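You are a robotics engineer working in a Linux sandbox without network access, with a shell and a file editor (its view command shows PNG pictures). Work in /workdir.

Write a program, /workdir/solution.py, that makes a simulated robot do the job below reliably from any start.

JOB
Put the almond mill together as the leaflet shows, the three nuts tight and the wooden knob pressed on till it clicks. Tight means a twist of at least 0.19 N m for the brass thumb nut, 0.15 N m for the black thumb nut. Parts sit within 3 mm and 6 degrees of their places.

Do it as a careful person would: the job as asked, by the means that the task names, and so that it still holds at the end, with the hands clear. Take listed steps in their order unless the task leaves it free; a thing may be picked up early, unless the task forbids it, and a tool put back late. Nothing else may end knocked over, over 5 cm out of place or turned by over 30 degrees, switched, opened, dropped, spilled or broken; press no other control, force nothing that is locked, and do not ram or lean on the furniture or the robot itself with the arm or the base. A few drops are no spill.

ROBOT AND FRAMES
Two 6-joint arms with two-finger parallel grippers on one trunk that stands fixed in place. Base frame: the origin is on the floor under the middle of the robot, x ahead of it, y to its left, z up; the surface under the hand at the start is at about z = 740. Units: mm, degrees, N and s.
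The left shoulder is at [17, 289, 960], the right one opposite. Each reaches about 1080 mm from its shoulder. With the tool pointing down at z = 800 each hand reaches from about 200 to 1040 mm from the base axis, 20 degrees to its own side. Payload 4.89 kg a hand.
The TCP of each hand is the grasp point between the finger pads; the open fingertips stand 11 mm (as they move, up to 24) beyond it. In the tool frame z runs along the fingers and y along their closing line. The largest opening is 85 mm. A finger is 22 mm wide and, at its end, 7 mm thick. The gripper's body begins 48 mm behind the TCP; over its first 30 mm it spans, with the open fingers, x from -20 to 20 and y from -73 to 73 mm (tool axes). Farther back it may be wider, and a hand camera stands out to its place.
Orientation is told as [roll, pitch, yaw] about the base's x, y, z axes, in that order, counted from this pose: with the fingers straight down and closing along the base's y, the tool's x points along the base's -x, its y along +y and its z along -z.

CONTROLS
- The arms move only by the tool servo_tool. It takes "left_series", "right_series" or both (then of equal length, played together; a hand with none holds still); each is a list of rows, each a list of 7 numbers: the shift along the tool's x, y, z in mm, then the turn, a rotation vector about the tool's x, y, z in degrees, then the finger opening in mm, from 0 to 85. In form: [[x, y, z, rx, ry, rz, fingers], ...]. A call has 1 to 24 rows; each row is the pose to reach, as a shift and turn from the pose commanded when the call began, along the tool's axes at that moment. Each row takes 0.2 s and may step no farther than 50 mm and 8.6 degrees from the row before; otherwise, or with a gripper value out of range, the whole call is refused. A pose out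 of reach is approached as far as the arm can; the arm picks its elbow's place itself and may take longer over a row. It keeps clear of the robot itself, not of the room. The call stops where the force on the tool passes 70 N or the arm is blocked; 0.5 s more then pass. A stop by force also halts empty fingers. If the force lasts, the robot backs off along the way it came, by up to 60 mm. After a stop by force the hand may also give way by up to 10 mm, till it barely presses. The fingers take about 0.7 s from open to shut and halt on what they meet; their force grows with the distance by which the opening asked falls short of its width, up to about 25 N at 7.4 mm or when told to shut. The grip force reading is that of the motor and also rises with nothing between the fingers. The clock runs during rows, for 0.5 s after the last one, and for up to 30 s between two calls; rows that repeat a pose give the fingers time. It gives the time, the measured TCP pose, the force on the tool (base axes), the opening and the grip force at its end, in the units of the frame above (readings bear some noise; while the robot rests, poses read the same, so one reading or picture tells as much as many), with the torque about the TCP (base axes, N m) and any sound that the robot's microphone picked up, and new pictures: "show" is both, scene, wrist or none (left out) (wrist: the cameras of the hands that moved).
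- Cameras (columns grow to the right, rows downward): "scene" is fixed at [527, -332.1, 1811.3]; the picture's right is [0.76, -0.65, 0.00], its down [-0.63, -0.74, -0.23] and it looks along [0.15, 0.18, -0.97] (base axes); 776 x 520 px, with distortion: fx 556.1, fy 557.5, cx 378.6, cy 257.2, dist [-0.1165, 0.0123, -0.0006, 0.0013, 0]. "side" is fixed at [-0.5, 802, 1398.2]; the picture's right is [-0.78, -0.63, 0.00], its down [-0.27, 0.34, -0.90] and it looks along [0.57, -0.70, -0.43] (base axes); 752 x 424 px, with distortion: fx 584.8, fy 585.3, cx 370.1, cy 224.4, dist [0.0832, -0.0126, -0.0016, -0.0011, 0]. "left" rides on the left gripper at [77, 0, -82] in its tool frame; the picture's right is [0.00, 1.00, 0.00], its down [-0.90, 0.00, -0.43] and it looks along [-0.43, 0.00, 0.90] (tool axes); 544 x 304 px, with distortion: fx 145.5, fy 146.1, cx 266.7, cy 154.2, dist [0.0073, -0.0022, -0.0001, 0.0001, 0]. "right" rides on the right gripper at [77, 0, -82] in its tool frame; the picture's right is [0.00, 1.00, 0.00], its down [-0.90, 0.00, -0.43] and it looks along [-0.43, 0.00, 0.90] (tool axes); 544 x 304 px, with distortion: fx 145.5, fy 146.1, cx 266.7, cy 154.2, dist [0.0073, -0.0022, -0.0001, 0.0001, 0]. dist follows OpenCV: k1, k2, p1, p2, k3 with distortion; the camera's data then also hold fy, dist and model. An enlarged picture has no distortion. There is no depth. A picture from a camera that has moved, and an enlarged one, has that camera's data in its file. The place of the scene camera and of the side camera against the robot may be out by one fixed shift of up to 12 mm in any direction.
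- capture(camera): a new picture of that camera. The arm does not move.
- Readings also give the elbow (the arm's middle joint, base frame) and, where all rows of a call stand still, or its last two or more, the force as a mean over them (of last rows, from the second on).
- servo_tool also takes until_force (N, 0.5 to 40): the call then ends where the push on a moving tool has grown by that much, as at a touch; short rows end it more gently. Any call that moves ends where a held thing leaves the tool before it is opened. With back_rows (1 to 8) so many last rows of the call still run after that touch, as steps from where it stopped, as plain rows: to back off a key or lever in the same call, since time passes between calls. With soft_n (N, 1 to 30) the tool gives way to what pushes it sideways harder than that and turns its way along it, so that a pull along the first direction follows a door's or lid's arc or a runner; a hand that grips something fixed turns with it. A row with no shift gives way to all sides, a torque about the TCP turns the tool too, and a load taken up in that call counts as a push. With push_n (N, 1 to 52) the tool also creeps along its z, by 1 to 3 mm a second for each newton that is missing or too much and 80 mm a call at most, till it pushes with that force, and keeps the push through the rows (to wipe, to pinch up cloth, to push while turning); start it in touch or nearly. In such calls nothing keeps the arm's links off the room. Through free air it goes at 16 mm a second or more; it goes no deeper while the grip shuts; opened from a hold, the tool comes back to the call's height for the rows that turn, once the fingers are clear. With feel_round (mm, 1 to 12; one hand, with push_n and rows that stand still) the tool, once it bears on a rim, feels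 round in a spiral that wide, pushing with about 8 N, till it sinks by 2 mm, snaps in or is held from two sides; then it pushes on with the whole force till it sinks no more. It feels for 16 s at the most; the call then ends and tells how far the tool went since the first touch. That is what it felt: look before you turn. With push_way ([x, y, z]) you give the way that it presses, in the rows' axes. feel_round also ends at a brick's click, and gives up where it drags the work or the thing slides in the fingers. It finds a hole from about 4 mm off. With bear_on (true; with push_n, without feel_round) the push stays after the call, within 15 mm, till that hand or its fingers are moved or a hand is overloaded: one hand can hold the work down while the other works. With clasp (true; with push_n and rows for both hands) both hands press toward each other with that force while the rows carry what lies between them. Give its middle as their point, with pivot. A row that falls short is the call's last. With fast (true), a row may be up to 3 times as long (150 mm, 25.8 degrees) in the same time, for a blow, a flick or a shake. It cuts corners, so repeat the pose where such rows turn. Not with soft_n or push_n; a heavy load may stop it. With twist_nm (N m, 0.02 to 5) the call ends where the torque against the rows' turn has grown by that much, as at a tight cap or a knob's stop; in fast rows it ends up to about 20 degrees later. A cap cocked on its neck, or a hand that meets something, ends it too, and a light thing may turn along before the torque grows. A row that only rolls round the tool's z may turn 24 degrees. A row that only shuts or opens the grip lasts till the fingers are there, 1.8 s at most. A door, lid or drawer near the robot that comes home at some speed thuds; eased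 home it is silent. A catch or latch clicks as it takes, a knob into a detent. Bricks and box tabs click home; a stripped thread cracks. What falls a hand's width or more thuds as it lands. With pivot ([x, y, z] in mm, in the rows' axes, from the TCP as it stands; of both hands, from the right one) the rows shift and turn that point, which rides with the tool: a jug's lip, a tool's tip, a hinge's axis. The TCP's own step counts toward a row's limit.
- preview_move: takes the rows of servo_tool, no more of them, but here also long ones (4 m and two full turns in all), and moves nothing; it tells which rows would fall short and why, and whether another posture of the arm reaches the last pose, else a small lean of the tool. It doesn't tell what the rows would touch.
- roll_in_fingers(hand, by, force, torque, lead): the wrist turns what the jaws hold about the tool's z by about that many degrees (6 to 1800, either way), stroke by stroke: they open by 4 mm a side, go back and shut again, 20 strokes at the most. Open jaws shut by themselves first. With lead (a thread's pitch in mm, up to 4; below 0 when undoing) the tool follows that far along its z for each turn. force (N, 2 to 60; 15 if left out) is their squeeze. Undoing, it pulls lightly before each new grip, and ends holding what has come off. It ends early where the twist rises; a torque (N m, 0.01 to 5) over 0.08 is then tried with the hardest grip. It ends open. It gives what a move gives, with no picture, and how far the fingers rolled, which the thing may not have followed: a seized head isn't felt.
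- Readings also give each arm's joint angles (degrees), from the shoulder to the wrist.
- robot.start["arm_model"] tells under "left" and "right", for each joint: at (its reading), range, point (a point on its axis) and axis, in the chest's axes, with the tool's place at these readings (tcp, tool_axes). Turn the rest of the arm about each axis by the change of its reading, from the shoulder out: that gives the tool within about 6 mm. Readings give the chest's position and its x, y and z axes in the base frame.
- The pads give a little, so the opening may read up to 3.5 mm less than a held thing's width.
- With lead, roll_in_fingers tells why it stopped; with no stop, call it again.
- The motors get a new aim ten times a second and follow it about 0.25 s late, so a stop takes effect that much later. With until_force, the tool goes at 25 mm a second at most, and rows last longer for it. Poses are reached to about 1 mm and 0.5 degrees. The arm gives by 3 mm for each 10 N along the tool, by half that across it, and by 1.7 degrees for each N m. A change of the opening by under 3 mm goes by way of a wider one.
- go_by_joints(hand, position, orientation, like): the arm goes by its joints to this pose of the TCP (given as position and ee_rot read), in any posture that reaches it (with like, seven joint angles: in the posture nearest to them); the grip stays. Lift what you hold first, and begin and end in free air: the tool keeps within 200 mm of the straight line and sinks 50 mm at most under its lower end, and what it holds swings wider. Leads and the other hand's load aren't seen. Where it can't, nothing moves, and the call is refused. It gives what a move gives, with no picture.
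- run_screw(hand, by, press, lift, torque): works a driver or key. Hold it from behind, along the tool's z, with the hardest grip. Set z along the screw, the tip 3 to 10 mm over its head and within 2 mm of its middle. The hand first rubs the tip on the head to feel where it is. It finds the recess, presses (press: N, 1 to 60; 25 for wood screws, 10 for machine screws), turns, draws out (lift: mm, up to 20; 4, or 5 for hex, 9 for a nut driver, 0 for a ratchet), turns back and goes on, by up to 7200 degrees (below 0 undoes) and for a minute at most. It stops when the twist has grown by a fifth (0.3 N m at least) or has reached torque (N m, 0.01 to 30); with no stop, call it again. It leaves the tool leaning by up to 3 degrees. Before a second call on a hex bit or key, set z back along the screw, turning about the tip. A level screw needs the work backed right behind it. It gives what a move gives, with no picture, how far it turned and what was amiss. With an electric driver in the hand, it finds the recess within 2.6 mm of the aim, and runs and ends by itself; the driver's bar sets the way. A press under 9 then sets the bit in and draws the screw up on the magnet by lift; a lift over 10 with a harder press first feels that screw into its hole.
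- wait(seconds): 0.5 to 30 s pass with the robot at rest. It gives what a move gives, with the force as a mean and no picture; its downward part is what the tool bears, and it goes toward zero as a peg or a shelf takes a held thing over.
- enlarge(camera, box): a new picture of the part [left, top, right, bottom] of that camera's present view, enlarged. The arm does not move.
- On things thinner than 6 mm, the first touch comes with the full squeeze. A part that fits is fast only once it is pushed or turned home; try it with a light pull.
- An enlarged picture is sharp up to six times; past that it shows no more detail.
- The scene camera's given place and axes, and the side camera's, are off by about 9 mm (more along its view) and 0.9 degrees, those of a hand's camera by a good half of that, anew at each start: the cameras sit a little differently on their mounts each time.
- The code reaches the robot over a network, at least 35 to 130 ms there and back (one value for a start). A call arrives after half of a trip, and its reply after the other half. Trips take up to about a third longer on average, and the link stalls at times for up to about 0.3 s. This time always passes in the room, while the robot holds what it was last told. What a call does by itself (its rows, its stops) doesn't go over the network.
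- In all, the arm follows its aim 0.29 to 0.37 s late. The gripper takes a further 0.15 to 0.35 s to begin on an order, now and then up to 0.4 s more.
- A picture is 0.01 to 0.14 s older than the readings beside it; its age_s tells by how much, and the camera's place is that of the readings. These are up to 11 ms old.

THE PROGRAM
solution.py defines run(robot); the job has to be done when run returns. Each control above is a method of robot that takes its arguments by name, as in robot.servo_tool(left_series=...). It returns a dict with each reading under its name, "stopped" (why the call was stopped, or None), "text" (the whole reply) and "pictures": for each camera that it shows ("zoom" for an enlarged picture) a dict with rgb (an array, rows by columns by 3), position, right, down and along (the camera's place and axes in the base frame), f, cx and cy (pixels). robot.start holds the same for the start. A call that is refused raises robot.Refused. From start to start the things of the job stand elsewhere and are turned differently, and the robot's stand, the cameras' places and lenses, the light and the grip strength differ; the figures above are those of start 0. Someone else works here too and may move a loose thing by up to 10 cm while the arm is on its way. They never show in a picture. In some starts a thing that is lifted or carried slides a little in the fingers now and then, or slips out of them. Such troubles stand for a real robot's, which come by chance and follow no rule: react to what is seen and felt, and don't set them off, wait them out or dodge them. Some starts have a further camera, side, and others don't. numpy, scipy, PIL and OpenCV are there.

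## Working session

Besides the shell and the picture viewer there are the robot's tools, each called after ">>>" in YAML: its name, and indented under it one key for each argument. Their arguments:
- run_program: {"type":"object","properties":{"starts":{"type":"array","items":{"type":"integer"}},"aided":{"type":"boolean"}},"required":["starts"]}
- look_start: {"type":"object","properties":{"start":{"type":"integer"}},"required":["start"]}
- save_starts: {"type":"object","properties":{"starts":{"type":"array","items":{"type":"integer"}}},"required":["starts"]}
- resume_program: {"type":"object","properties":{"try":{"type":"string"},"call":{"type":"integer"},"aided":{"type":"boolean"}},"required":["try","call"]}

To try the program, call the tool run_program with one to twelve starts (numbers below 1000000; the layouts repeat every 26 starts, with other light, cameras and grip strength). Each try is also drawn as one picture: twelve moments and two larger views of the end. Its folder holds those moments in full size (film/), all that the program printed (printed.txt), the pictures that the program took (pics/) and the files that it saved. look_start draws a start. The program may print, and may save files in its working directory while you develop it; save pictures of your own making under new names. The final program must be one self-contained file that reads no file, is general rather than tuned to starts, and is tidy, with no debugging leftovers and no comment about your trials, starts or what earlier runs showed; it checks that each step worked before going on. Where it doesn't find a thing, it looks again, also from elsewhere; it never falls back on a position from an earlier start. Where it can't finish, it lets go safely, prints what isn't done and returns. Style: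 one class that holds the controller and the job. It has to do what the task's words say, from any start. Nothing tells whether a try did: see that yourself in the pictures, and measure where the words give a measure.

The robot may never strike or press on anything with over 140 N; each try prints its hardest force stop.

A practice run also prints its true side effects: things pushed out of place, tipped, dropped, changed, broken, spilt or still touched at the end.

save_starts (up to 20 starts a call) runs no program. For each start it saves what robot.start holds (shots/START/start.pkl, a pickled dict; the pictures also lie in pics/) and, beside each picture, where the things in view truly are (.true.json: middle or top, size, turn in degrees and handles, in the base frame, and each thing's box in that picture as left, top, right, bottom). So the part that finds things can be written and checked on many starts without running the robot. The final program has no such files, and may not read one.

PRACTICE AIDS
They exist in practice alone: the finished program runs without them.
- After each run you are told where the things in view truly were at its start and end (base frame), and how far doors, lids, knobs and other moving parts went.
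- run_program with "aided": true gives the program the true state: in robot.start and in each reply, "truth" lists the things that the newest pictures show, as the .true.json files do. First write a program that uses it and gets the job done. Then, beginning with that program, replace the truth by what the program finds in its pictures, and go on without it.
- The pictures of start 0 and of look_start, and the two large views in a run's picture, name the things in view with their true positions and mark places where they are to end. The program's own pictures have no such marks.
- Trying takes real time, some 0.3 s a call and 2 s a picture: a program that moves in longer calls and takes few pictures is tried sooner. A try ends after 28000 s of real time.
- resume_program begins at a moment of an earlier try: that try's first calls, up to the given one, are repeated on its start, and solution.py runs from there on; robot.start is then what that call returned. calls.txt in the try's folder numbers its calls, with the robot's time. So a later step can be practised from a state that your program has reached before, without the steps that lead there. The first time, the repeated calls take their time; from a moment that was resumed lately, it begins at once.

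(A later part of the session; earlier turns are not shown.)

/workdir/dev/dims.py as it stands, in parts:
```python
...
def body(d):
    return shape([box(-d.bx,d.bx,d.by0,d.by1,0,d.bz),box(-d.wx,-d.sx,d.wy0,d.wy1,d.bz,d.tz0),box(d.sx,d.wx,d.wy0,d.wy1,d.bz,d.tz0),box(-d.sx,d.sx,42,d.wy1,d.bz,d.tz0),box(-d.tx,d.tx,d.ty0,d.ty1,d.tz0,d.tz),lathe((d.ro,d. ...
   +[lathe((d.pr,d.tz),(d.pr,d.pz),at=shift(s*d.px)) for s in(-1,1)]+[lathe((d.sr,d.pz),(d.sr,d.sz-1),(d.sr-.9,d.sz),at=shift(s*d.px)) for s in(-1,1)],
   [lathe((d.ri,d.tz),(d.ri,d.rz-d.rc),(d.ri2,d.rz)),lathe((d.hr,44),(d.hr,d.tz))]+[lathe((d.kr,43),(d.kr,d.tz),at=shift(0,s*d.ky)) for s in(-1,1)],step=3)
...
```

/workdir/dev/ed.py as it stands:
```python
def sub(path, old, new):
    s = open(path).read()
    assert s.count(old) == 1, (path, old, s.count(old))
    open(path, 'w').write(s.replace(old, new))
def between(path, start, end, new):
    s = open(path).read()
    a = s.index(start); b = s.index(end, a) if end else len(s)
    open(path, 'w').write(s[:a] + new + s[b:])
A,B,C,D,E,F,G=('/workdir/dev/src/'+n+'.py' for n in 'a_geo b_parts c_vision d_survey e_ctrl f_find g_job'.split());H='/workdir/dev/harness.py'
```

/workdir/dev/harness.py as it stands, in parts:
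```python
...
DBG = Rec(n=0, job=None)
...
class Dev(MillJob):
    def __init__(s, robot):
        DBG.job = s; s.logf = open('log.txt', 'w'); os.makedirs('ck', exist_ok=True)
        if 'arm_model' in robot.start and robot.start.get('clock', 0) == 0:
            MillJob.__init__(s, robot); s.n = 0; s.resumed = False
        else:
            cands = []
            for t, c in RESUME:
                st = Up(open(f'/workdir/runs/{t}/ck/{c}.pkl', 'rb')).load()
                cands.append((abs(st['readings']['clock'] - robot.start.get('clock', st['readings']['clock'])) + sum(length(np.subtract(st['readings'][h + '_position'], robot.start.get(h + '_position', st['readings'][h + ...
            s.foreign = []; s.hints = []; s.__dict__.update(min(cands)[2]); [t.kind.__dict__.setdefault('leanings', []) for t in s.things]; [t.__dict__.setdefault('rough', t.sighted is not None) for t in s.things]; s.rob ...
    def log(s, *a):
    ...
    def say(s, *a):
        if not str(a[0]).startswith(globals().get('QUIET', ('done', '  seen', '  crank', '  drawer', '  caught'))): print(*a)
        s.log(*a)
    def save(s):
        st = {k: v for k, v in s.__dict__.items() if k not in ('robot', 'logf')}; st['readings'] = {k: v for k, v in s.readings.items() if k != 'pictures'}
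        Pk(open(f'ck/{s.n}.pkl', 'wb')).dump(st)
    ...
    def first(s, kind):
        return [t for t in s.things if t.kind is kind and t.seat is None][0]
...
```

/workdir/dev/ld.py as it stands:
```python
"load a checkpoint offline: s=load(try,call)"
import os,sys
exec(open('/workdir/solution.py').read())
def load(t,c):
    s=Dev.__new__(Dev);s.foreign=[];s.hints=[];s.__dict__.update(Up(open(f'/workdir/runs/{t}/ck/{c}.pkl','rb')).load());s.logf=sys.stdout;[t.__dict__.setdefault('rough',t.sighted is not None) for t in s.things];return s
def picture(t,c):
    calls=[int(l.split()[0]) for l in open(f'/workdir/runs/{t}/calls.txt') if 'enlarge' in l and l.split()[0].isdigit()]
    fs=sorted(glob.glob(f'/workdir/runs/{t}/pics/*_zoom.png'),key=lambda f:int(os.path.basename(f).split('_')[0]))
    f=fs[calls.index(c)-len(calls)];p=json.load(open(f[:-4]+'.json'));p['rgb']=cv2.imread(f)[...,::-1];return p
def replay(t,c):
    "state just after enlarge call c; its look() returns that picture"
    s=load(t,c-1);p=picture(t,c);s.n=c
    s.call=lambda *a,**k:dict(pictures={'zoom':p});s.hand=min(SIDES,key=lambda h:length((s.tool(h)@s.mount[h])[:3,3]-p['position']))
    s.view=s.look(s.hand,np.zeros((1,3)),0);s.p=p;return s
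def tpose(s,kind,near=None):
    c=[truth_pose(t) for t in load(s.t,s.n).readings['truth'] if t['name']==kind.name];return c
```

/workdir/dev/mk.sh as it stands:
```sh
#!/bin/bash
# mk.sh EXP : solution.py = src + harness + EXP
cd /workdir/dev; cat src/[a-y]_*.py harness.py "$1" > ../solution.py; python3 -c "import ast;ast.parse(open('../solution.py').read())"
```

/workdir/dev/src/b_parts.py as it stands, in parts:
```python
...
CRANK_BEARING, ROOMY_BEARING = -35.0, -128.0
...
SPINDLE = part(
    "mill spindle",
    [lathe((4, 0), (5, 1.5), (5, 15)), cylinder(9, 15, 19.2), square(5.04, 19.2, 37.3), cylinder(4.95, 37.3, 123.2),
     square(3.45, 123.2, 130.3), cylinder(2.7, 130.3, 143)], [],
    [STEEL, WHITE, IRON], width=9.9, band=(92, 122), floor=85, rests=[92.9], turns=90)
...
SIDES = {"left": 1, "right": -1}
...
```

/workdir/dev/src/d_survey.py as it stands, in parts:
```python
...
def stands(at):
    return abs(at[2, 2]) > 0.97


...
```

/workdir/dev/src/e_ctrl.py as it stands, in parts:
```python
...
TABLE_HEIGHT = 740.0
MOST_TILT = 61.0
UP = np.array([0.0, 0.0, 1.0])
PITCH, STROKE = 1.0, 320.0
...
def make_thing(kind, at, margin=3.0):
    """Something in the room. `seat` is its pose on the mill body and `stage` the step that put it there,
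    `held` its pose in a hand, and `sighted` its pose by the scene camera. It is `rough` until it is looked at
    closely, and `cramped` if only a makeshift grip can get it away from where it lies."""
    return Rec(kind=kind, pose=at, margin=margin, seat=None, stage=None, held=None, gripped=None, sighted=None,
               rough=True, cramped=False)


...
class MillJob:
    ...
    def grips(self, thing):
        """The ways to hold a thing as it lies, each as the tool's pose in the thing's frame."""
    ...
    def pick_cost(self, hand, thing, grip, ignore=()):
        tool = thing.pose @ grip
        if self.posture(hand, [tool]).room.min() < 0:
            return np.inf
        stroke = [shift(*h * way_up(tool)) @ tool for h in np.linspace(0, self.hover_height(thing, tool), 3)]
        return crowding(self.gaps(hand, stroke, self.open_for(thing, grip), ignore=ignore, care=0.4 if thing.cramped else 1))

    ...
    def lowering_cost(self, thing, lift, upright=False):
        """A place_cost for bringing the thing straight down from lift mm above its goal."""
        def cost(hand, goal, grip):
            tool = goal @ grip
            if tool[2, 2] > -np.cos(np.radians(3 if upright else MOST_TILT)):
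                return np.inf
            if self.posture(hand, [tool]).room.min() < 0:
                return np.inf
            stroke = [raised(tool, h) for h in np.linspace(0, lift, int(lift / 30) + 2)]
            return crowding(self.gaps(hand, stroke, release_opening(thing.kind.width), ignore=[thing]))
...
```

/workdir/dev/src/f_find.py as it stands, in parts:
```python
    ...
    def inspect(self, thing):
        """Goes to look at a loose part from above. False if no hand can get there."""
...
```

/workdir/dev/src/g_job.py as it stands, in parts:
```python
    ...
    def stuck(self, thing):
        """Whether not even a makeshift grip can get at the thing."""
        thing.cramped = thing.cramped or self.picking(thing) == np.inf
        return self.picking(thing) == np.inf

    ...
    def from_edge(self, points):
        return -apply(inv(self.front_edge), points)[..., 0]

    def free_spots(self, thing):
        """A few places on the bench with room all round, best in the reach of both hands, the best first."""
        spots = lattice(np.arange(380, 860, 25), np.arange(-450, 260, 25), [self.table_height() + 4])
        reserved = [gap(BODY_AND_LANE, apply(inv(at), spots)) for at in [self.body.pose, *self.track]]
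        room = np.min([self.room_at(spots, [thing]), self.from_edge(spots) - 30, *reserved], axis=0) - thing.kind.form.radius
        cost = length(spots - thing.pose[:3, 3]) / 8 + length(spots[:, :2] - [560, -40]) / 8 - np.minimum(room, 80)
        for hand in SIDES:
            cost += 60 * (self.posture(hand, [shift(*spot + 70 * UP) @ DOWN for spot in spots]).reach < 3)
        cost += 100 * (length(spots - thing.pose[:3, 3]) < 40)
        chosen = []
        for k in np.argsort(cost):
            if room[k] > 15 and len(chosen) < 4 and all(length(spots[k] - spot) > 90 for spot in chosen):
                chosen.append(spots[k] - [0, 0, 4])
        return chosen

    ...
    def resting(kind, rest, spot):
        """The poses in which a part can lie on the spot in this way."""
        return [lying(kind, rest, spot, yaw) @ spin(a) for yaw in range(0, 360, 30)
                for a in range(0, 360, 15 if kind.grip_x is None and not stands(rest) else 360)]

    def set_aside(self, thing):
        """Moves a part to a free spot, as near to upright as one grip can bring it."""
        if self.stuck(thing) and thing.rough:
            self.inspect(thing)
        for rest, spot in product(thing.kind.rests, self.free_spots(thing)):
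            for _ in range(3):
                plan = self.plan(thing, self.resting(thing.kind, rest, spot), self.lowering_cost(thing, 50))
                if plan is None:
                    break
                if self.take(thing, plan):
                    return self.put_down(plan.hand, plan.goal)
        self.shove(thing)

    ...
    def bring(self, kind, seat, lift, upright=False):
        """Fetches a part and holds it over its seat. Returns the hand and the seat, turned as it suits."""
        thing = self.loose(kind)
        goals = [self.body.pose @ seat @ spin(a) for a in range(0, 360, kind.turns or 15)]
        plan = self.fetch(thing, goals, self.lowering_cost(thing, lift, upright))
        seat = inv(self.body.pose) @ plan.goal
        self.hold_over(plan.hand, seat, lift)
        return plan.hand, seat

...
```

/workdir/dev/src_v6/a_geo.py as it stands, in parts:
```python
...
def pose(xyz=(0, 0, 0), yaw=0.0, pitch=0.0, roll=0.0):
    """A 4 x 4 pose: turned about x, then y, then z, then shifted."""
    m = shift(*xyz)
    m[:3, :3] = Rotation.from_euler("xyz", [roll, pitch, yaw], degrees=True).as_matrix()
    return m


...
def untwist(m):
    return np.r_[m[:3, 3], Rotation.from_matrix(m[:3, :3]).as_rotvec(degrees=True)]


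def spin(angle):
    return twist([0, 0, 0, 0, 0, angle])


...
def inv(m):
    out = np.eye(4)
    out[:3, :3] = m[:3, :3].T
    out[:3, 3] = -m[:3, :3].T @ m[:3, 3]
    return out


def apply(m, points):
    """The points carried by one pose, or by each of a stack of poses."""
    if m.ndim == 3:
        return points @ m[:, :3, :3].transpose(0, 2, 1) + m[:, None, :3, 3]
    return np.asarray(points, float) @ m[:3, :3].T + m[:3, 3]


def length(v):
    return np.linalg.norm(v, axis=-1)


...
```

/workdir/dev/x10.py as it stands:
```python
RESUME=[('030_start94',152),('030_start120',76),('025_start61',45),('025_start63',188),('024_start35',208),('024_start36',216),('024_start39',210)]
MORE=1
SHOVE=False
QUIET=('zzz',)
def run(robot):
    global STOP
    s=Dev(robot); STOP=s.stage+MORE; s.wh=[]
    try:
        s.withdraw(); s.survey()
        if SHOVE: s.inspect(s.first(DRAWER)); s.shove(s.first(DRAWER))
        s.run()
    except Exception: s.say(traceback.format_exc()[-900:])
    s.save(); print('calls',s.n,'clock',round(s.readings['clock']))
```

```bash
cd /workdir/dev; python3 - <<'E'
from ed import *
sub(E, "MOST_TILT = 61.0\n", "MOST_TILT, LEVEL_TILT = 61.0, 76.0\n")
sub(E, """        def cost(hand, goal, grip):
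            tool = goal @ grip
            if tool[2, 2] > -np.cos(np.radians(3 if upright else MOST_TILT)):
                return np.inf""", """        def cost(hand, goal, grip):
            tool = goal @ grip
            if tool[2, 2] > -np.cos(np.radians(3 if upright else LEVEL_TILT if thing.kind is SPINDLE else MOST_TILT)):
                return np.inf""")
sub(E, """    closely, and `cramped` if only a makeshift grip can get it away from where it lies.\"\"\"
    return Rec(kind=kind, pose=at, margin=margin, seat=None, stage=None, held=None, gripped=None, sighted=None,
               rough=True, cramped=False)""", """    closely, and `cramped` if only a makeshift grip can get it away from where it lies. `tried` lists the poses
    from which it had to be set aside.\"\"\"
    return Rec(kind=kind, pose=at, margin=margin, seat=None, stage=None, held=None, gripped=None, sighted=None,
               rough=True, cramped=False, tried=[])""")
sub(G, """        cost = length(spots - thing.pose[:3, 3]) / 8 + length(spots[:, :2] - [560, -40]) / 8 - np.minimum(room, 80)
""", """        away = length((spots - apply(thing.pose, thing.kind.form.middle))[:, :2])
        cost = away / 8 + length(spots[:, :2] - [560, -40]) / 8 - np.minimum(room, 80) + 100 * (away < 40)
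""")
sub(G, """        cost += 100 * (length(spots - thing.pose[:3, 3]) < 40)
""", "")
sub(G, """        if self.stuck(thing) and thing.rough:
            self.inspect(thing)
        for rest, spot in product(thing.kind.rests, self.free_spots(thing)):
            for _ in range(3):
                plan = self.plan(thing, self.resting(thing.kind, rest, spot), self.lowering_cost(thing, 50))
""", """        if self.stuck(thing) and thing.rough:
            self.inspect(thing)
        thing.tried.append(thing.pose)
        for rest, spot in product(thing.kind.rests, self.free_spots(thing)):
            goals = [at for at in self.resting(thing.kind, rest, spot)
                     if stands(at) or all(abs(untwist(inv(old) @ at)[:5] / [150, 150, 150, 40, 40]).max() > 1 for old in thing.tried)]
            for _ in range(3):
                plan = self.plan(thing, goals, self.lowering_cost(thing, 50))
""")
sub(G, """        goals = [self.body.pose @ seat @ spin(a) for a in range(0, 360, kind.turns or 15)]
""", """        rolled = kind is SPINDLE and not stands(thing.pose)
        goals = [self.body.pose @ seat @ spin(a) for a in range(0, 360, 15 if rolled else kind.turns or 15)]
""")
sub(H, "[t.kind.__dict__.setdefault('leanings', []) for t in s.things];", "[t.__dict__.setdefault('tried', []) for t in s.things];")
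sub('ld.py', "[t.__dict__.setdefault('rough',t.sighted is not None) for t in s.things];", "[t.__dict__.setdefault('rough',t.sighted is not None) for t in s.things];[t.__dict__.setdefault('tried',[]) for t in s.things];")
E
./mk.sh x10.py
cat > t12.py <<'E'
exec(open('/workdir/dev/ld.py').read())
s=load('031_start94',242);DBG.job=None
d=s.first(SPINDLE);print(d.pose[:3,3],d.pose[:3,2],d.rough,d.cramped)
seat=pose((0,0,49.5),ROOMY_BEARING);goals=[s.body.pose@seat@spin(a) for a in range(0,360,15)]
pc=s.lowering_cost(d,40)
for g in s.grips(d):
    T=d.pose@g.at
    print(round(g.cost,2),T[:3,2],T[:3,0],[round(s.pick_cost(h,d,g.at),1) for h in SIDES],[min(round(pc(h,a,g.at),1) for a in goals) for h in SIDES],round(np.degrees(np.arccos(-g.at[2,2]))))
t=time.time();p=s.plan(d,goals,pc);print(p and (p.cost,p.hand,(p.goal@p.grip)),time.time()-t)
E
OMP_NUM_THREADS=1 python3 t12.py
```

```text
[409.59  -5.26 751.26] [ 1.    0.02 -0.05] False False
0.59 [-0.05 -0.   -1.  ] [-1.   -0.02  0.05] [np.float64(2.2), np.float64(2.2)] [inf, inf] 90
0.59 [-0.05 -0.   -1.  ] [ 1.    0.02 -0.05] [np.float64(2.4), np.float64(2.5)] [inf, inf] 90
1.27 [ 0.21  0.   -0.98] [-0.98 -0.02 -0.21] [np.float64(1.8), np.float64(1.8)] [inf, inf] 105
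1.27 [ 0.21  0.   -0.98] [0.98 0.02 0.21] [np.float64(1.9), np.float64(1.9)] [inf, inf] 105
1.69 [-0.31 -0.01 -0.95] [-0.95 -0.02  0.31] [np.float64(1.7), np.float64(1.7)] [np.float64(0.0), np.float64(0.0)] 75
1.69 [-0.31 -0.01 -0.95] [ 0.95  0.02 -0.31] [np.float64(2.0), np.float64(2.0)] [np.float64(0.6), np.float64(0.5)] 75
2.31 [ 0.46  0.01 -0.89] [-0.89 -0.02 -0.46] [np.float64(1.8), np.float64(1.8)] [inf, inf] 120
2.31 [ 0.46  0.01 -0.89] [0.89 0.02 0.46] [np.float64(1.9), np.float64(2.0)] [inf, inf] 120
3.16 [ 0.67  0.02 -0.74] [-0.74 -0.02 -0.67] [np.float64(1.7), np.float64(1.7)] [inf, inf] 135
3.16 [ 0.67  0.02 -0.74] [0.74 0.02 0.67] [np.float64(1.8), np.float64(1.8)] [inf, inf] 135
3.99 [ 0.84  0.02 -0.54] [-0.54 -0.01 -0.84] [inf, inf] [inf, inf] 150
3.99 [ 0.84  0.02 -0.54] [0.54 0.01 0.84] [np.float64(1.8), np.float64(1.9)] [inf, inf] 150
(np.float64(3.721988947014936), 'left', array([[ -0.26,  -0.15,   0.96, 663.83],
       [ -0.04,   0.99,   0.14, -62.09],
       [ -0.97,   0.  ,  -0.26, 893.29],
       [  0.  ,   0.  ,   0.  ,   1.  ]])) 0.1597139835357666
```

```bash
cd /workdir/dev; python3 - <<'E'
from ed import *
sub(G, """                     if stands(at) or all(abs(untwist(inv(old) @ at)[:5] / [150, 150, 150, 40, 40]).max() > 1 for old in thing.tried)]
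""", """                     if stands(at) or all(at[:3, 2] @ old[:3, 2] < 0.8 for old in thing.tried)]
""")
E
cat > x11.py <<'E'
RESUME=[('031_start94',242),('030_start120',76),('025_start61',45),('024_start35',208),('024_start36',216),('024_start39',210)]
MORE=2
QUIET=('zzz',)
def run(robot):
    global STOP
    s=Dev(robot); STOP=s.stage+MORE; s.wh=[]
    try:
        s.run()
    except Exception: s.say(traceback.format_exc()[-900:])
    s.save(); print('calls',s.n,'clock',round(s.readings['clock']))
E
./mk.sh x11.py; sed -n 236,250p ../runs/031_start94/calls.txt | cut -c1-150; grep -n "^24[0-4] " ../runs/031_start94/log.txt | cut -c1-250
```

```text
236 530.9 s enlarge
237 531.0 s enlarge
238 531.1 s enlarge
239 531.2 s enlarge
240 531.3 s enlarge
241 556.7 s servo_tool
242 556.7 s enlarge
243 567.7 s servo_tool
244 569.2 s servo_tool
245 570.6 s servo_tool
246 571.9 s servo_tool
247 571.9 s enlarge
248 573.1 s servo_tool
249 573.2 s enlarge
250 574.2 s servo_tool
180:240 t530 survey/chart_bench enlarge    
182:241 t557 >/stack/lower_onto/bring/fetch/free_up/set_aside/take/travel   R [516.7, -5.8, 814.1] [-0.2, 3.2, 1.5] F[1.1, -0.1, -0.1] T[0.01, 0.01, -0.01] w22.1  
183:242 t557 ower_onto/bring/fetch/free_up/set_aside/take/find_loose/look enlarge    
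188:243 t568 stack/lower_onto/bring/fetch/free_up/set_aside/take/close_on   R [519.9, -3.2, 788.4] [0.1, 2.5, 1.5] F[1.0, -0.7, 0.4] T[-0.02, 0.03, -0.02] w22.1  
189:244 t569 lower_onto/bring/fetch/free_up/set_aside/take/close_on/touch  {'until_force': 8} R [518.3, -0.7, 767.8] [0.0, 3.0, 1.0] F[0.4, 0.0, -0.4] T[0.01, -0.01, 0.01] w22.1  
```

>>> resume_program:
  try: "031_start94"
  call: 242
  aided: true

```text
start 94: the program ran to its end; ended at 721 s after 89 calls; force stops 0; side effects: ml spindle on the floor; picture: runs/032_start94/film.png
truly, at the start (base frame, mm): mill body middle [778.0, -56.0, 821.0], turned 92.0 degrees; flour drawer middle [653.0, -139.0, 760.0], turned -179.0 degrees; bronze bush middle [784.0, 70.0, 748.0], turned 104.0 degrees; mill spindle middle [745.0, 101.0, 816.0], turned -102.0 degrees; grinding cone middle [637.0, 10.0, 751.0], turned -14.0 degrees; grinding ring middle [546.0, 127.0, 755.0], turned -78.0 degrees; mill hopper middle [679.0, -280.0, 766.0], turned 111.0 degrees; mill bridge middle [523.0, -452.0, 744.0], turned -74.0 degrees; bronze bush middle [780.0, 267.0, 748.0], turned -65.0 degrees; red collar middle [857.0, -278.0, 746.0], turned -116.0 degrees; mill crank middle [482.0, -134.0, 752.0], turned 158.0 degrees; brass thumb nut middle [832.0, -462.0, 747.0], turned 112.0 degrees; brass thumb nut middle [589.0, -464.0, 747.0], turned 167.0 degrees; black thumb nut middle [475.0, -203.0, 749.0], turned 145.0 degrees; wooden knob middle [690.0, -434.0, 759.0], turned -51.0 degrees; parts block middle [755.0, 150.0, 750.0], turned -102.0 degrees
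truly, at the end (base frame, mm): mill body middle [686.0, -59.0, 821.0], turned 91.0 degrees; flour drawer middle [703.0, -58.0, 768.0], turned 91.0 degrees; bronze bush middle [686.0, -58.0, 796.0], turned 75.0 degrees; mill spindle middle [-75.0, 265.0, 7.0], turned -77.0 degrees; grinding cone middle [632.0, 204.0, 751.0], turned -3.0 degrees; grinding ring middle [546.0, 127.0, 755.0], turned -78.0 degrees; mill hopper middle [679.0, -280.0, 766.0], turned 111.0 degrees; mill bridge middle [523.0, -452.0, 744.0], turned -74.0 degrees; bronze bush middle [780.0, 267.0, 748.0], turned -65.0 degrees; red collar middle [857.0, -278.0, 746.0], turned -116.0 degrees; mill crank middle [482.0, -134.0, 752.0], turned 158.0 degrees; brass thumb nut middle [832.0, -462.0, 747.0], turned 112.0 degrees; brass thumb nut middle [589.0, -464.0, 747.0], turned 167.0 degrees; black thumb nut middle [475.0, -203.0, 749.0], turned 145.0 degrees; wooden knob middle [690.0, -434.0, 759.0], turned -51.0 degrees; slide valve middle [595.0, 564.0, 754.0], turned -90.0 degrees
Trouble with the spindle: the mill spindle is not where it was
  at 245 <lambda>/stack/lower_onto/bring/fetch/take/find_loose
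survey ['mill spindle'] []
  left on mill mill spindle [ 1.92 -0.14  0.    0.47  0.34 15.24] 0.15 261 1.1833333333333333
Trouble with the spindle: no mill spindle is in sight
  at 302 <lambda>/stack/lower_onto/bring/loose/search_for
survey ['mill spindle'] []
  left on mill mill spindle [-0.79 -1.36  0.   -0.67  0.05 74.79] 0.14 254 1.1590909090909092
Trouble with the spindle: the mill spindle is not where it was
  at 331 <lambda>/stack/lower_onto/bring/fetch/take/find_loose
calls 331 clock 721
```

```bash
cd /workdir/runs; ls; cat 032_start94/log.txt | cut -c1-260 | head -30; echo; sed -n 183,260p 031_start94/log.txt | cut -c1-260; cat 031_start94/printed.txt
```

```text
002_start0
003_start0
004_start0
005_start0
005_start10
005_start16
005_start17
005_start5
005_start7
006_start0
007_start0
008_start0
009_start0
010_start0
011_start0
012_start0
013_start0
014_start0
015_start0
015_start1
015_start2
015_start3
015_start4
015_start5
015_start6
015_start7
015_start8
015_start9
016_start10
016_start11
016_start12
016_start13
016_start14
016_start15
016_start16
016_start17
016_start18
016_start19
017_start0
017_start1
017_start12
017_start4
018_start0
018_start1
018_start12
018_start4
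019_start15
019_start16
019_start3
019_start7
020_start26
020_start27
020_start28
020_start30
020_start31
020_start32
020_start34
020_start42
021_start28
022_start28
023_start28
024_start35
024_start36
024_start37
024_start39
025_start61
025_start62
025_start63
025_start65
026_start61
027_start63
028_start40
028_start43
028_start44
028_start45
028_start52
028_start58
028_start68
028_start89
029_start44
030_start120
030_start53
030_start64
030_start70
030_start87
030_start88
030_start91
030_start94
031_start94
032_start94
243 t562 <lambda>/stack/lower_onto/bring/fetch/take/park/travel   R [269.2, -289.0, 1061.5] [0.3, -0.2, 0.0] F[0.4, 0.1, -0.4] T[0.01, 0.02, 0.03] w22.0  
244 t566 <lambda>/stack/lower_onto/bring/fetch/take/travel   L [513.4, -0.6, 818.7] [-0.1, 17.9, 1.5] F[0.2, 0.2, -0.4] T[0.01, -0.03, 0.01] w22.1  heard: thud, thud, thud, thud
245 t566 <lambda>/stack/lower_onto/bring/fetch/take/find_loose/look enlarge    
  fit 245.1 find_loose/fit_on_level sup 0.02 n 174 [ 0.    0.02 -0.    0.09] -> [422.03  -4.14 751.26] 170.2
  fit 245.2 find_loose/fit_on_level sup 0.00 n 102 [0. 0. 0. 0.] -> [564.46  40.99 751.26] 21.6
  fit 245.3 find_loose/fit_on_level sup 0.00 n 155 [0. 0. 0. 0.] -> [431.65 -27.23 751.26] -179.4
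  fit 245.4 find_loose/fit_on_level sup 0.00 n 103 [ 0.  0. -0.  0.] -> [573.07 -23.92 751.26] -0.7
  fit 245.5 find_loose/fit_leaning sup 0.00 n 120 [0. 0. 0. 0. 0. 0.] -> [581.17 -24.52 745.63] -179.0
  fit 245.6 find_loose/fit_leaning sup 0.00 n 111 [0. 0. 0. 0. 0. 0.] -> [571.28 -25.92 745.63] -172.0
  fit 245.7 find_loose/fit_leaning sup 0.00 n 112 [0. 0. 0. 0. 0. 0.] -> [581.34 -29.1  745.63] -175.5
  fit 245.8 find_loose/fit_leaning sup 0.00 n 101 [0. 0. 0. 0. 0. 0.] -> [576.24 -23.08 783.43] -0.7
  fit 245.9 find_loose/fit_leaning sup 0.00 n 119 [0. 0. 0. 0. 0. 0.] -> [582.55 -26.46 749.67] 78.0
  at 245 <lambda>/stack/lower_onto/bring/fetch/take/find_loose
246 t584 withdraw/park/travel   L [268.7, 291.1, 1059.8] [-0.2, -0.3, -0.2] F[0.2, -0.1, 0.6] T[-0.03, 0.05, -0.03] w22.1  
247 t584 survey/chart_bench enlarge    
248 t584 survey/chart_bench enlarge    
249 t584 survey/chart_bench enlarge    
250 t584 survey/chart_bench enlarge    
251 t584 survey/chart_bench enlarge    
252 t584 survey/chart_bench enlarge    
253 t584 survey/chart_bench enlarge    
254 t584 survey/chart_bench enlarge    
255 t584 survey/chart_bench enlarge    
survey ['mill spindle'] []
256 t607 <lambda>/stack/left_on_mill/look_over/travel   L [684.6, -59.5, 931.0] [-0.5, -0.2, -138.5] F[-0.9, -0.5, 0.6] T[-0.01, 0.02, 0.0] w40.0  
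257 t607 <lambda>/stack/left_on_mill/look_over/find_mill/look enlarge    
  fit 257.1 look_over/find_mill sup 0.84 n 985 [ 0.12  0.08 -0.    0.02] -> [686.13 -58.73 740.1 ] 91.4
  fit 257.2 look_over/find_mill sup 0.85 n 985 [ 0.18  0.17 -0.    0.09] -> [686.19 -58.65 740.1 ] 91.5
258 t607 <lambda>/stack/left_on_mill/look enlarge    
  fit 258.1 best/<genexpr> sup 0.12 n 267 [ 0.02 -0.   -0.   -0.3  -0.14  0.01] -> [685.44 -60.15 789.59] -36.6

242 t557 ower_onto/bring/fetch/free_up/set_aside/take/find_loose/look enlarge    
  fit 242.1 find_loose/fit_on_level sup 0.71 n 253 [ 0.33 -0.37 -0.    0.35] -> [409.59  -5.26 751.26] -178.7
  fit 242.2 find_loose/fit_on_level sup 0.71 n 253 [ 0.06 -0.03 -0.    0.64] -> [409.64  -5.25 751.26] -178.6
  fit 242.3 find_loose/fit_on_level sup 0.70 n 252 [-0.13 -0.24 -0.    0.62] -> [409.66  -5.27 751.26] -178.6
  fit 242.4 find_loose/fit_on_level sup 0.41 n 239 [ 0.08  0.38 -0.    0.34] -> [567.77 -11.46 751.26] -5.9
243 t568 stack/lower_onto/bring/fetch/free_up/set_aside/take/close_on   R [519.9, -3.2, 788.4] [0.1, 2.5, 1.5] F[1.0, -0.7, 0.4] T[-0.02, 0.03, -0.02] w22.1  
244 t569 lower_onto/bring/fetch/free_up/set_aside/take/close_on/touch  {'until_force': 8} R [518.3, -0.7, 767.8] [0.0, 3.0, 1.0] F[0.4, 0.0, -0.4] T[0.01, -0.01, 0.01] w22.1  
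245 t571 onto/bring/fetch/free_up/set_aside/take/close_on/set_fingers   R [518.4, -0.8, 767.9] [0.0, 3.0, 1.0] F[0.5, -0.1, 0.6] T[-0.01, 0.03, -0.01] w10.1  
246 t572 <lambda>/stack/lower_onto/bring/fetch/free_up/set_aside/take   R [518.6, -1.8, 803.9] [0.0, 3.0, 1.0] F[-0.9, 0.3, -0.6] T[-0.01, -0.02, -0.01] w10.1  
247 t572 ower_onto/bring/fetch/free_up/set_aside/take/check_hold/look enlarge    
  fit 247.1 take/check_hold sup 0.74 n 212 [-0.11  0.01  0.03 -0.01 -0.01 -0.01] -> [409.86  -3.68 787.2 ] -178.9
  fit 247.2 check_hold/slid sup 0.83 n 212 [-0.04  0.06  0.35 -0.66 -0.01 -0.02] -> [409.93  -3.63 784.96] -179.3
  hold mill spindle [-0.11  0.02  0.03  0.01 -0.01  0.  ] 0.74 [-0.04  0.06  1.04 -0.01 -0.66  0.  ] 0.83 T[ 72.26   0.7  -19.26] yaw 1 tilt 92
248 t573 ack/lower_onto/bring/fetch/free_up/set_aside/put_down/travel   R [516.8, 0.7, 812.2] [0.0, 2.9, 0.3] F[0.2, 0.5, -0.3] T[-0.02, -0.02, -0.04] w10.1  
249 t573 _onto/bring/fetch/free_up/set_aside/put_down/check_hold/look enlarge    
  fit 249.1 put_down/check_hold sup 0.76 n 213 [-0.02  0.02  0.03 -0.02 -0.01 -0.01] -> [408.1    0.17 795.24] -179.4
  fit 249.2 check_hold/slid sup 0.85 n 213 [ 0.05  0.07 -0.11 -0.51 -0.01 -0.03] -> [408.12   0.23 793.07] -180.0
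  hold mill spindle [-0.02  0.02  0.03  0.01 -0.02  0.  ] 0.76 [ 0.04  0.07  1.27 -0.02 -0.51  0.  ] 0.85 T[ 71.93   0.85 -19.31] yaw 1 tilt 92
250 t574 bda>/stack/lower_onto/bring/fetch/free_up/set_aside/put_down   R [516.7, -0.7, 776.2] [0.0, 3.2, -0.1] F[0.0, -0.1, -0.7] T[-0.05, -0.06, 0.01] w10.1  
251 t576 tack/lower_onto/bring/fetch/free_up/set_aside/put_down/touch  {'until_force': 4} R [519.0, -0.2, 767.9] [-0.1, 3.2, -0.2] F[-0.6, -0.3, 0.7] T[-0.02, -0.07, -0.04] w10.1 stopped in row 4 (right hand): the force on the tool changed by as much as was as
252 t577 to/bring/fetch/free_up/set_aside/put_down/let_go/set_fingers   R [518.2, -0.4, 767.9] [-0.1, 3.2, -0.2] F[-0.2, 0.2, 0.5] T[0.0, -0.04, 0.0] w16.0  
253 t578 ack/lower_onto/bring/fetch/free_up/set_aside/put_down/let_go   R [517.8, -0.8, 817.5] [0.1, 2.9, -0.1] F[0.2, 0.9, 0.5] T[0.0, 0.0, -0.06] w16.0  
254 t582 >/stack/lower_onto/bring/fetch/free_up/set_aside/take/travel   R [517.5, 0.4, 814.3] [0.1, 3.0, -0.1] F[0.2, -0.3, -0.1] T[0.0, 0.03, -0.02] w21.9  
255 t582 ower_onto/bring/fetch/free_up/set_aside/take/find_loose/look enlarge    
  fit 255.1 find_loose/fit_on_level sup 0.66 n 244 [ 0.35  0.18 -0.    0.11] -> [409.42  -1.68 751.26] 179.3
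  fit 255.2 find_loose/fit_on_level sup 0.67 n 245 [ 0.4   0.02 -0.    0.19] -> [409.4   -1.66 751.26] 179.3
  fit 255.3 find_loose/fit_on_level sup 0.68 n 245 [ 0.41  0.29 -0.   -0.05] -> [409.4   -1.7  751.26] 179.3
  fit 255.4 find_loose/fit_on_level sup 0.44 n 153 [-0.19 -0.15  0.    0.12] -> [572.83 -26.88 751.27] -11.5
256 t592 stack/lower_onto/bring/fetch/free_up/set_aside/take/close_on   R [519.5, -3.7, 789.5] [0.1, 3.0, -0.6] F[-0.9, -0.3, -0.1] T[-0.01, -0.02, -0.01] w21.9  
257 t594 lower_onto/bring/fetch/free_up/set_aside/take/close_on/touch  {'until_force': 8} R [517.5, -2.5, 766.8] [0.0, 3.0, -0.6] F[-0.3, 0.4, 0.4] T[0.01, 0.01, 0.0] w21.9  
258 t595 onto/bring/fetch/free_up/set_aside/take/close_on/set_fingers   R [517.5, -2.5, 766.9] [0.0, 3.0, -0.6] F[0.2, 0.1, 0.0] T[0.01, 0.03, -0.01] w9.7  
259 t597 <lambda>/stack/lower_onto/bring/fetch/free_up/set_aside/take   R [517.5, -2.7, 803.4] [0.0, 2.9, -0.6] F[-0.5, -0.1, -1.4] T[-0.02, -0.06, -0.01] w9.7  
260 t597 ower_onto/bring/fetch/free_up/set_aside/take/check_hold/look enlarge    
  fit 260.1 take/check_hold sup 0.78 n 213 [ 0.49 -0.    0.03  0.04 -0.05  0.  ] -> [408.94  -1.57 787.65] -179.6
  fit 260.2 check_hold/slid sup 0.85 n 213 [-0.01 -0.02 -0.09 -0.59  0.05  0.01] -> [408.88  -1.59 785.19] 178.2
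  hold mill spindle [0.49 0.01 0.03 0.05 0.04 0.  ] 0.78 [ 0.67 -0.04  1.3  -0.05 -0.59 -0.  ] 0.85 T[ 70.55  -0.43 -18.58] yaw 2 tilt 92
261 t598 ack/lower_onto/bring/fetch/free_up/set_aside/put_down/travel   R [517.9, 0.7, 812.2] [0.0, 2.8, -0.1] F[-0.7, -0.4, -1.2] T[0.0, -0.05, 0.02] w9.7  
262 t598 _onto/bring/fetch/free_up/set_aside/put_down/check_hold/look enlarge    
  fit 262.1 put_down/check_hold sup 0.74 n 212 [ 0.07 -0.01  0.03  0.02 -0.04  0.  ] -> [409.29   0.88 796.28] -178.2
  fit 262.2 check_hold/slid sup 0.84 n 212 [ 0.23 -0.02  0.26 -0.79  0.02  0.01] -> [409.33   0.86 793.82] -178.8
  hold mill spindle [0.07 0.01 0.03 0.04 0.02 0.  ] 0.74 [ 0.22 -0.03  0.95 -0.01 -0.79 -0.  ] 0.84 T[ 71.63   0.11 -19.26] yaw 0 tilt 92
263 t599 bda>/stack/lower_onto/bring/fetch/free_up/set_aside/put_down   R [517.5, 0.8, 775.7] [0.1, 2.8, -0.1] F[0.5, 0.1, -0.9] T[0.05, -0.01, -0.03] w9.7  
264 t600 tack/lower_onto/bring/fetch/free_up/set_aside/put_down/touch  {'until_force': 4} R [517.2, -0.2, 767.0] [0.1, 2.9, -0.1] F[0.6, -0.2, 0.3] T[-0.04, -0.02, -0.01] w9.7 stopped in row 4 (right hand): the force on the tool changed by as much as was asked
265 t602 to/bring/fetch/free_up/set_aside/put_down/let_go/set_fingers   R [517.2, -0.2, 767.0] [0.1, 2.9, 0.4] F[-0.8, 1.1, -0.2] T[0.0, 0.01, -0.02] w15.9  
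266 t603 ack/lower_onto/bring/fetch/free_up/set_aside/put_down/let_go   R [518.1, -1.0, 817.3] [0.1, 2.9, 0.4] F[0.0, 0.4, -0.2] T[0.04, 0.01, -0.01] w15.9  
267 t606 >/stack/lower_onto/bring/fetch/free_up/set_aside/take/travel   R [516.5, -0.3, 813.7] [0.1, 2.9, -0.1] F[0.4, -0.3, 0.5] T[-0.04, 0.0, 0.01] w21.9  
268 t606 ower_onto/bring/fetch/free_up/set_aside/take/find_loose/look enlarge    
  fit 268.1 find_loose/fit_on_level sup 0.68 n 245 [-0.04  0.31 -0.   -0.08] -> [408.55  -2.42 751.26] 179.9
  fit 268.2 find_loose/fit_on_level sup 0.67 n 245 [-0.04  0.16 -0.    0.1 ] -> [408.56  -2.39 751.26] 179.9
  fit 268.3 find_loose/fit_on_level sup 0.49 n 145 [0.61 0.29 0.   0.29] -> [573.19 -27.21 751.27] -11.5
  fit 268.4 find_loose/fit_on_level sup 0.51 n 272 [-0.05  0.58  0.    0.38] -> [546.18  -2.   751.27] 0.4
269 t619 stack/lower_onto/bring/fetch/free_up/set_aside/take/close_on   R [518.3, -1.9, 789.8] [0.0, 3.0, -0.1] F[0.4, 0.8, 0.1] T[0.01, 0.01, 0.02] w21.9  
270 t620 lower_onto/bring/fetch/free_up/set_aside/take/close_on/touch  {'until_force': 8} R [516.9, -3.3, 767.2] [0.0, 3.1, -0.1] F[0.5, 0.0, 0.5] T[0.0, 0.01, -0.03] w21.9  
271 t622 onto/bring/fetch/free_up/set_aside/take/close_on/set_fingers   R [517.0, -3.3, 767.4] [0.0, 3.1, -0.2] F[-0.7, -0.5, 1.3] T[0.01, 0.02, 0.0] w9.6  
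272 t623 <lambda>/stack/lower_onto/bring/fetch/free_up/set_aside/take   R [516.7, -2.4, 803.3] [0.0, 3.0, -0.1] F[-0.1, 0.2, -1.6] T[0.0, 0.0, 0.02] w9.6  
273 t623 ower_onto/bring/fetch/free_up/set_aside/take/check_hold/look enlarge    
  fit 273.1 take/check_hold sup 0.75 n 212 [ 0.23  0.02  0.02  0.15  0.04 -0.01] -> [408.01  -2.18 787.24] 178.9
  fit 273.2 check_hold/slid sup 0.82 n 212 [ 0.23  0.09  0.24 -0.37  0.04 -0.04] -> [408.12  -2.1  785.35] 178.0
  hold mill spindle [ 0.23  0.01  0.02 -0.05  0.15 -0.  ] 0.75 [ 0.22  0.08  0.94 -0.08 -0.37 -0.  ] 0.82 T[ 70.72   0.21 -18.97] yaw 1 tilt 92
274 t624 ack/lower_onto/bring/fetch/free_up/set_aside/put_down/travel   R [517.1, -1.3, 812.5] [0.0, 3.0, -0.1] F[0.2, -0.3, 0.4] T[-0.01, -0.04, 0.02] w9.6  
275 t624 _onto/bring/fetch/free_up/set_aside/put_down/check_hold/look enlarge    
  fit 275.1 put_down/check_hold sup 0.75 n 214 [ 0.    0.02  0.03  0.06 -0.05 -0.01] -> [408.39  -1.06 796.53] 179.7
  fit 275.2 check_hold/slid sup 0.83 n 214 [-0.14  0.09  0.39  0.63 -0.08 -0.04] -> [408.25  -0.98 793.5 ] 179.8
  hold mill spindle [0.   0.04 0.03 0.04 0.06 0.  ] 0.75 [ 0.56  0.12  0.38  0.05 -1.37  0.  ] 0.83 T[ 71.59   0.08 -19.44] yaw 2 tilt 92
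276 t626 bda>/stack/lower_onto/bring/fetch/free_up/set_aside/put_down   R [518.7, -0.3, 775.0] [0.1, 2.9, -0.1] F[-1.0, -0.6, -0.3] T[0.0, -0.02, 0.01] w9.6  
277 t627 tack/lower_onto/bring/fetch/free_up/set_aside/put_down/touch  {'until_force': 4} R [516.5, 0.8, 767.3] [-0.4, 3.0, -0.2] F[1.5, 1.2, 0.2] T[0.0, 0.03, 0.01] w9.7 stopped in row 4 (right hand): the force on the tool changed by as much as was asked; the
278 t629 to/bring/fetch/free_up/set_aside/put_down/let_go/set_fingers   R [516.5, 0.7, 767.3] [-0.4, 2.9, 0.3] F[0.0, 0.5, -0.1] T[-0.01, -0.01, 0.01] w15.9  
279 t630 ack/lower_onto/bring/fetch/free_up/set_aside/put_down/let_go   R [515.9, -0.5, 816.2] [-0.4, 2.9, 0.3] F[0.0, -0.6, -0.8] T[-0.01, 0.03, -0.01] w15.9  
280 t634 >/stack/lower_onto/bring/fetch/free_up/set_aside/take/travel   R [517.9, 0.1, 815.0] [0.0, 3.1, -0.2] F[-0.6, 0.0, 0.1] T[0.0, -0.01, 0.01] w22.4  
281 t634 ower_onto/bring/fetch/free_up/set_aside/take/find_loose/look enlarge    
  fit 281.1 find_loose/fit_on_level sup 0.62 n 248 [ 0.34 -0.02 -0.    0.22] -> [407.87  -1.39 751.26] 179.9
  fit 281.2 find_loose/fit_on_level sup 0.66 n 247 [-0.08  0.06  0.    0.27] -> [407.93  -3.75 751.27] -178.8
  fit 281.3 find_loose/fit_on_level sup 0.65 n 248 [-0.09 -0.04 -0.    0.36] -> [407.92  -4.11 751.26] -178.4
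  fit 281.4 find_loose/fit_on_level sup 0.55 n 272 [ 0.33 -0.57 -0.   -0.86] -> [545.08  -0.16 751.26] 2.0
282 t645 stack/lower_onto/bring/fetch/free_up/set_aside/take/close_on   R [516.8, -1.6, 788.1] [0.1, 2.6, 1.4] F[0.0, 0.0, -0.3] T[-0.02, -0.02, 0.01] w22.4  
283 t646 lower_onto/bring/fetch/free_up/set_aside/take/close_on/touch  {'until_force': 8} R [515.6, -0.8, 768.1] [0.0, 3.1, 1.3] F[-0.2, -0.4, 0.0] T[0.0, 0.03, -0.02] w22.4  
284 t648 onto/bring/fetch/free_up/set_aside/take/close_on/set_fingers   R [516.9, -0.3, 768.0] [0.1, 3.0, 1.3] F[0.5, 0.1, 0.4] T[0.01, 0.0, -0.01] w9.7  
285 t649 <lambda>/stack/lower_onto/bring/fetch/free_up/set_aside/take   R [515.7, 0.2, 803.7] [0.0, 3.0, 1.3] F[-0.9, -0.2, -0.7] T[-0.01, -0.05, -0.02] w9.7  
survey ['mill spindle'] []
  left on mill mill spindle [-2.02  0.11 13.76 -0.06 -0.16 45.12] 0.19 286 1.1590909090909092
  slid mill spindle 174 [ 2.11  0.06 -7.64  0.07 -6.61  0.01] 0.36 0.52
Trouble with the spindle: the mill spindle left the fingers
  at 229 <lambda>/stack/lower_onto/bring/fetch/free_up/set_aside/put_down/line/play/check_load
survey [] []
Trouble with the spindle: the fingers did not get hold of the mill spindle
  at 325 <lambda>/stack/lower_onto/bring/fetch/free_up/set_aside/take/close_on
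survey [] []
Trouble with the spindle: no way to take the mill spindle
  at 439 <lambda>/stack/lower_onto/bring/fetch
calls 439 clock 951
```

View /workdir/runs/032_start94/film.png

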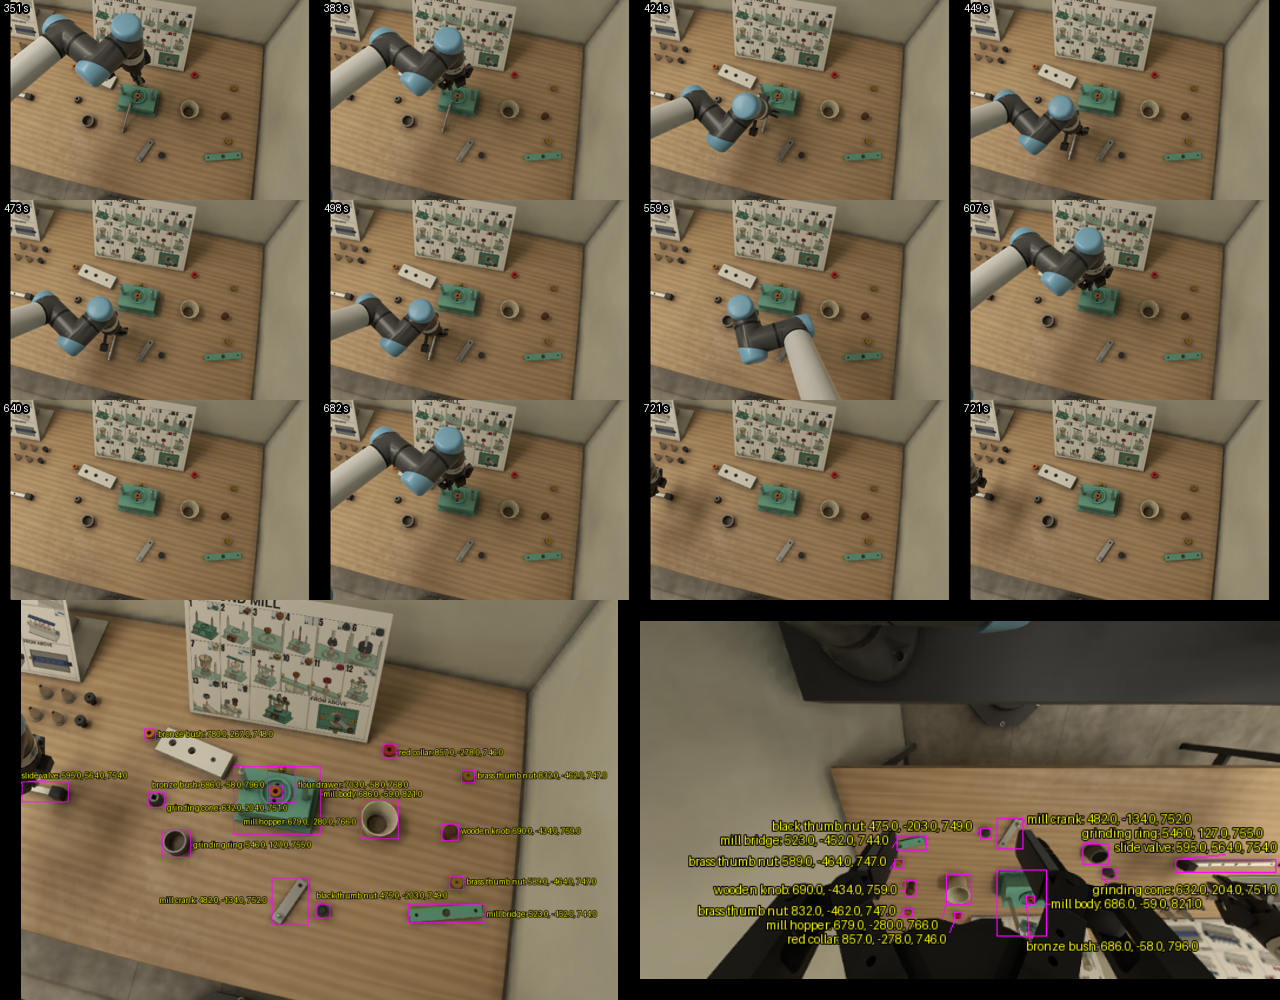

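```bash
cd /workdir/runs/032_start94; ls film pics | head -60; sed -n 238,247p calls.txt; cd /workdir/dev; cat m.py; python3 - <<'E'
exec(open('/workdir/dev/ld.py').read())
s=load('032_start94',242)
print(s.front_edge, s.from_edge(np.array([409,-5,740.])))
for c in (242,243,244,245):
    s=load('032_start94',c);print(c,[(t['centre'],t['tilt']) for t in s.readings['truth'] if 'spindle' in t['name']], s.readings['text'][:100].replace('\n',' | '))
E
```

```text
film:
00_351s.png
01_383s.png
02_424s.png
03_449s.png
04_473s.png
05_498s.png
06_559s.png
07_607s.png
08_640s.png
09_682s.png
10_721s.png
11_721s.png

pics:
276_zoom.json
276_zoom.png
279_zoom.json
279_zoom.png
281_zoom.json
281_zoom.png
282_zoom.json
282_zoom.png
283_zoom.json
283_zoom.png
284_zoom.json
284_zoom.png
285_zoom.json
285_zoom.png
286_zoom.json
286_zoom.png
287_zoom.json
287_zoom.png
288_zoom.json
288_zoom.png
289_zoom.json
289_zoom.png
292_zoom.json
292_zoom.png
293_zoom.json
293_zoom.png
296_zoom.json
296_zoom.png
297_zoom.json
297_zoom.png
298_zoom.json
298_zoom.png
299_zoom.json
299_zoom.png
300_zoom.json
300_zoom.png
301_zoom.json
301_zoom.png
302_zoom.json
302_zoom.png
303_zoom.json
303_zoom.png
304_zoom.json
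304_zoom.png
307_zoom.json
238 532.0 s enlarge
239 532.2 s enlarge
240 532.3 s enlarge
241 558.5 s servo_tool
242 558.6 s enlarge
243 561.9 s servo_tool
244 565.6 s servo_tool
245 565.7 s enlarge
246 583.9 s servo_tool
247 583.9 s enlarge
import sys,glob
from u import *
# m.py out cols files...
fs=[f for a in sys.argv[2:] for f in sorted(glob.glob(a))]
cv2.imwrite('/workdir/dev/a.png',grid([cv2.imread(f) for f in fs],int(sys.argv[1])))
[[ -1.     0.01   0.   292.56]
 [ -0.01  -1.     0.     2.55]
 [  0.     0.     1.   740.  ]
 [  0.     0.     0.     1.  ]] 116.37289116062578
242 [([234.0, 289.0, 1070.0], 89)] 1.80 times; it has an f, cx and cy of its own
243 [([234.0, 289.0, 1070.0], 89)] clock: 561.9 | left_position: [269.4, 289.2, 1092.2] | left_ee_rot: [0.3, -0.1, 0.2] | left_contact_force:
244 [([-75.0, 265.0, 7.0], 92)] clock: 565.6 | left_position: [513.4, -0.6, 818.7] | left_ee_rot: [-0.1, 17.9, 1.5] | left_contact_force: 
245 [([-75.0, 265.0, 7.0], 92)] 1.97 times; it has an f, cx and cy of its own
```

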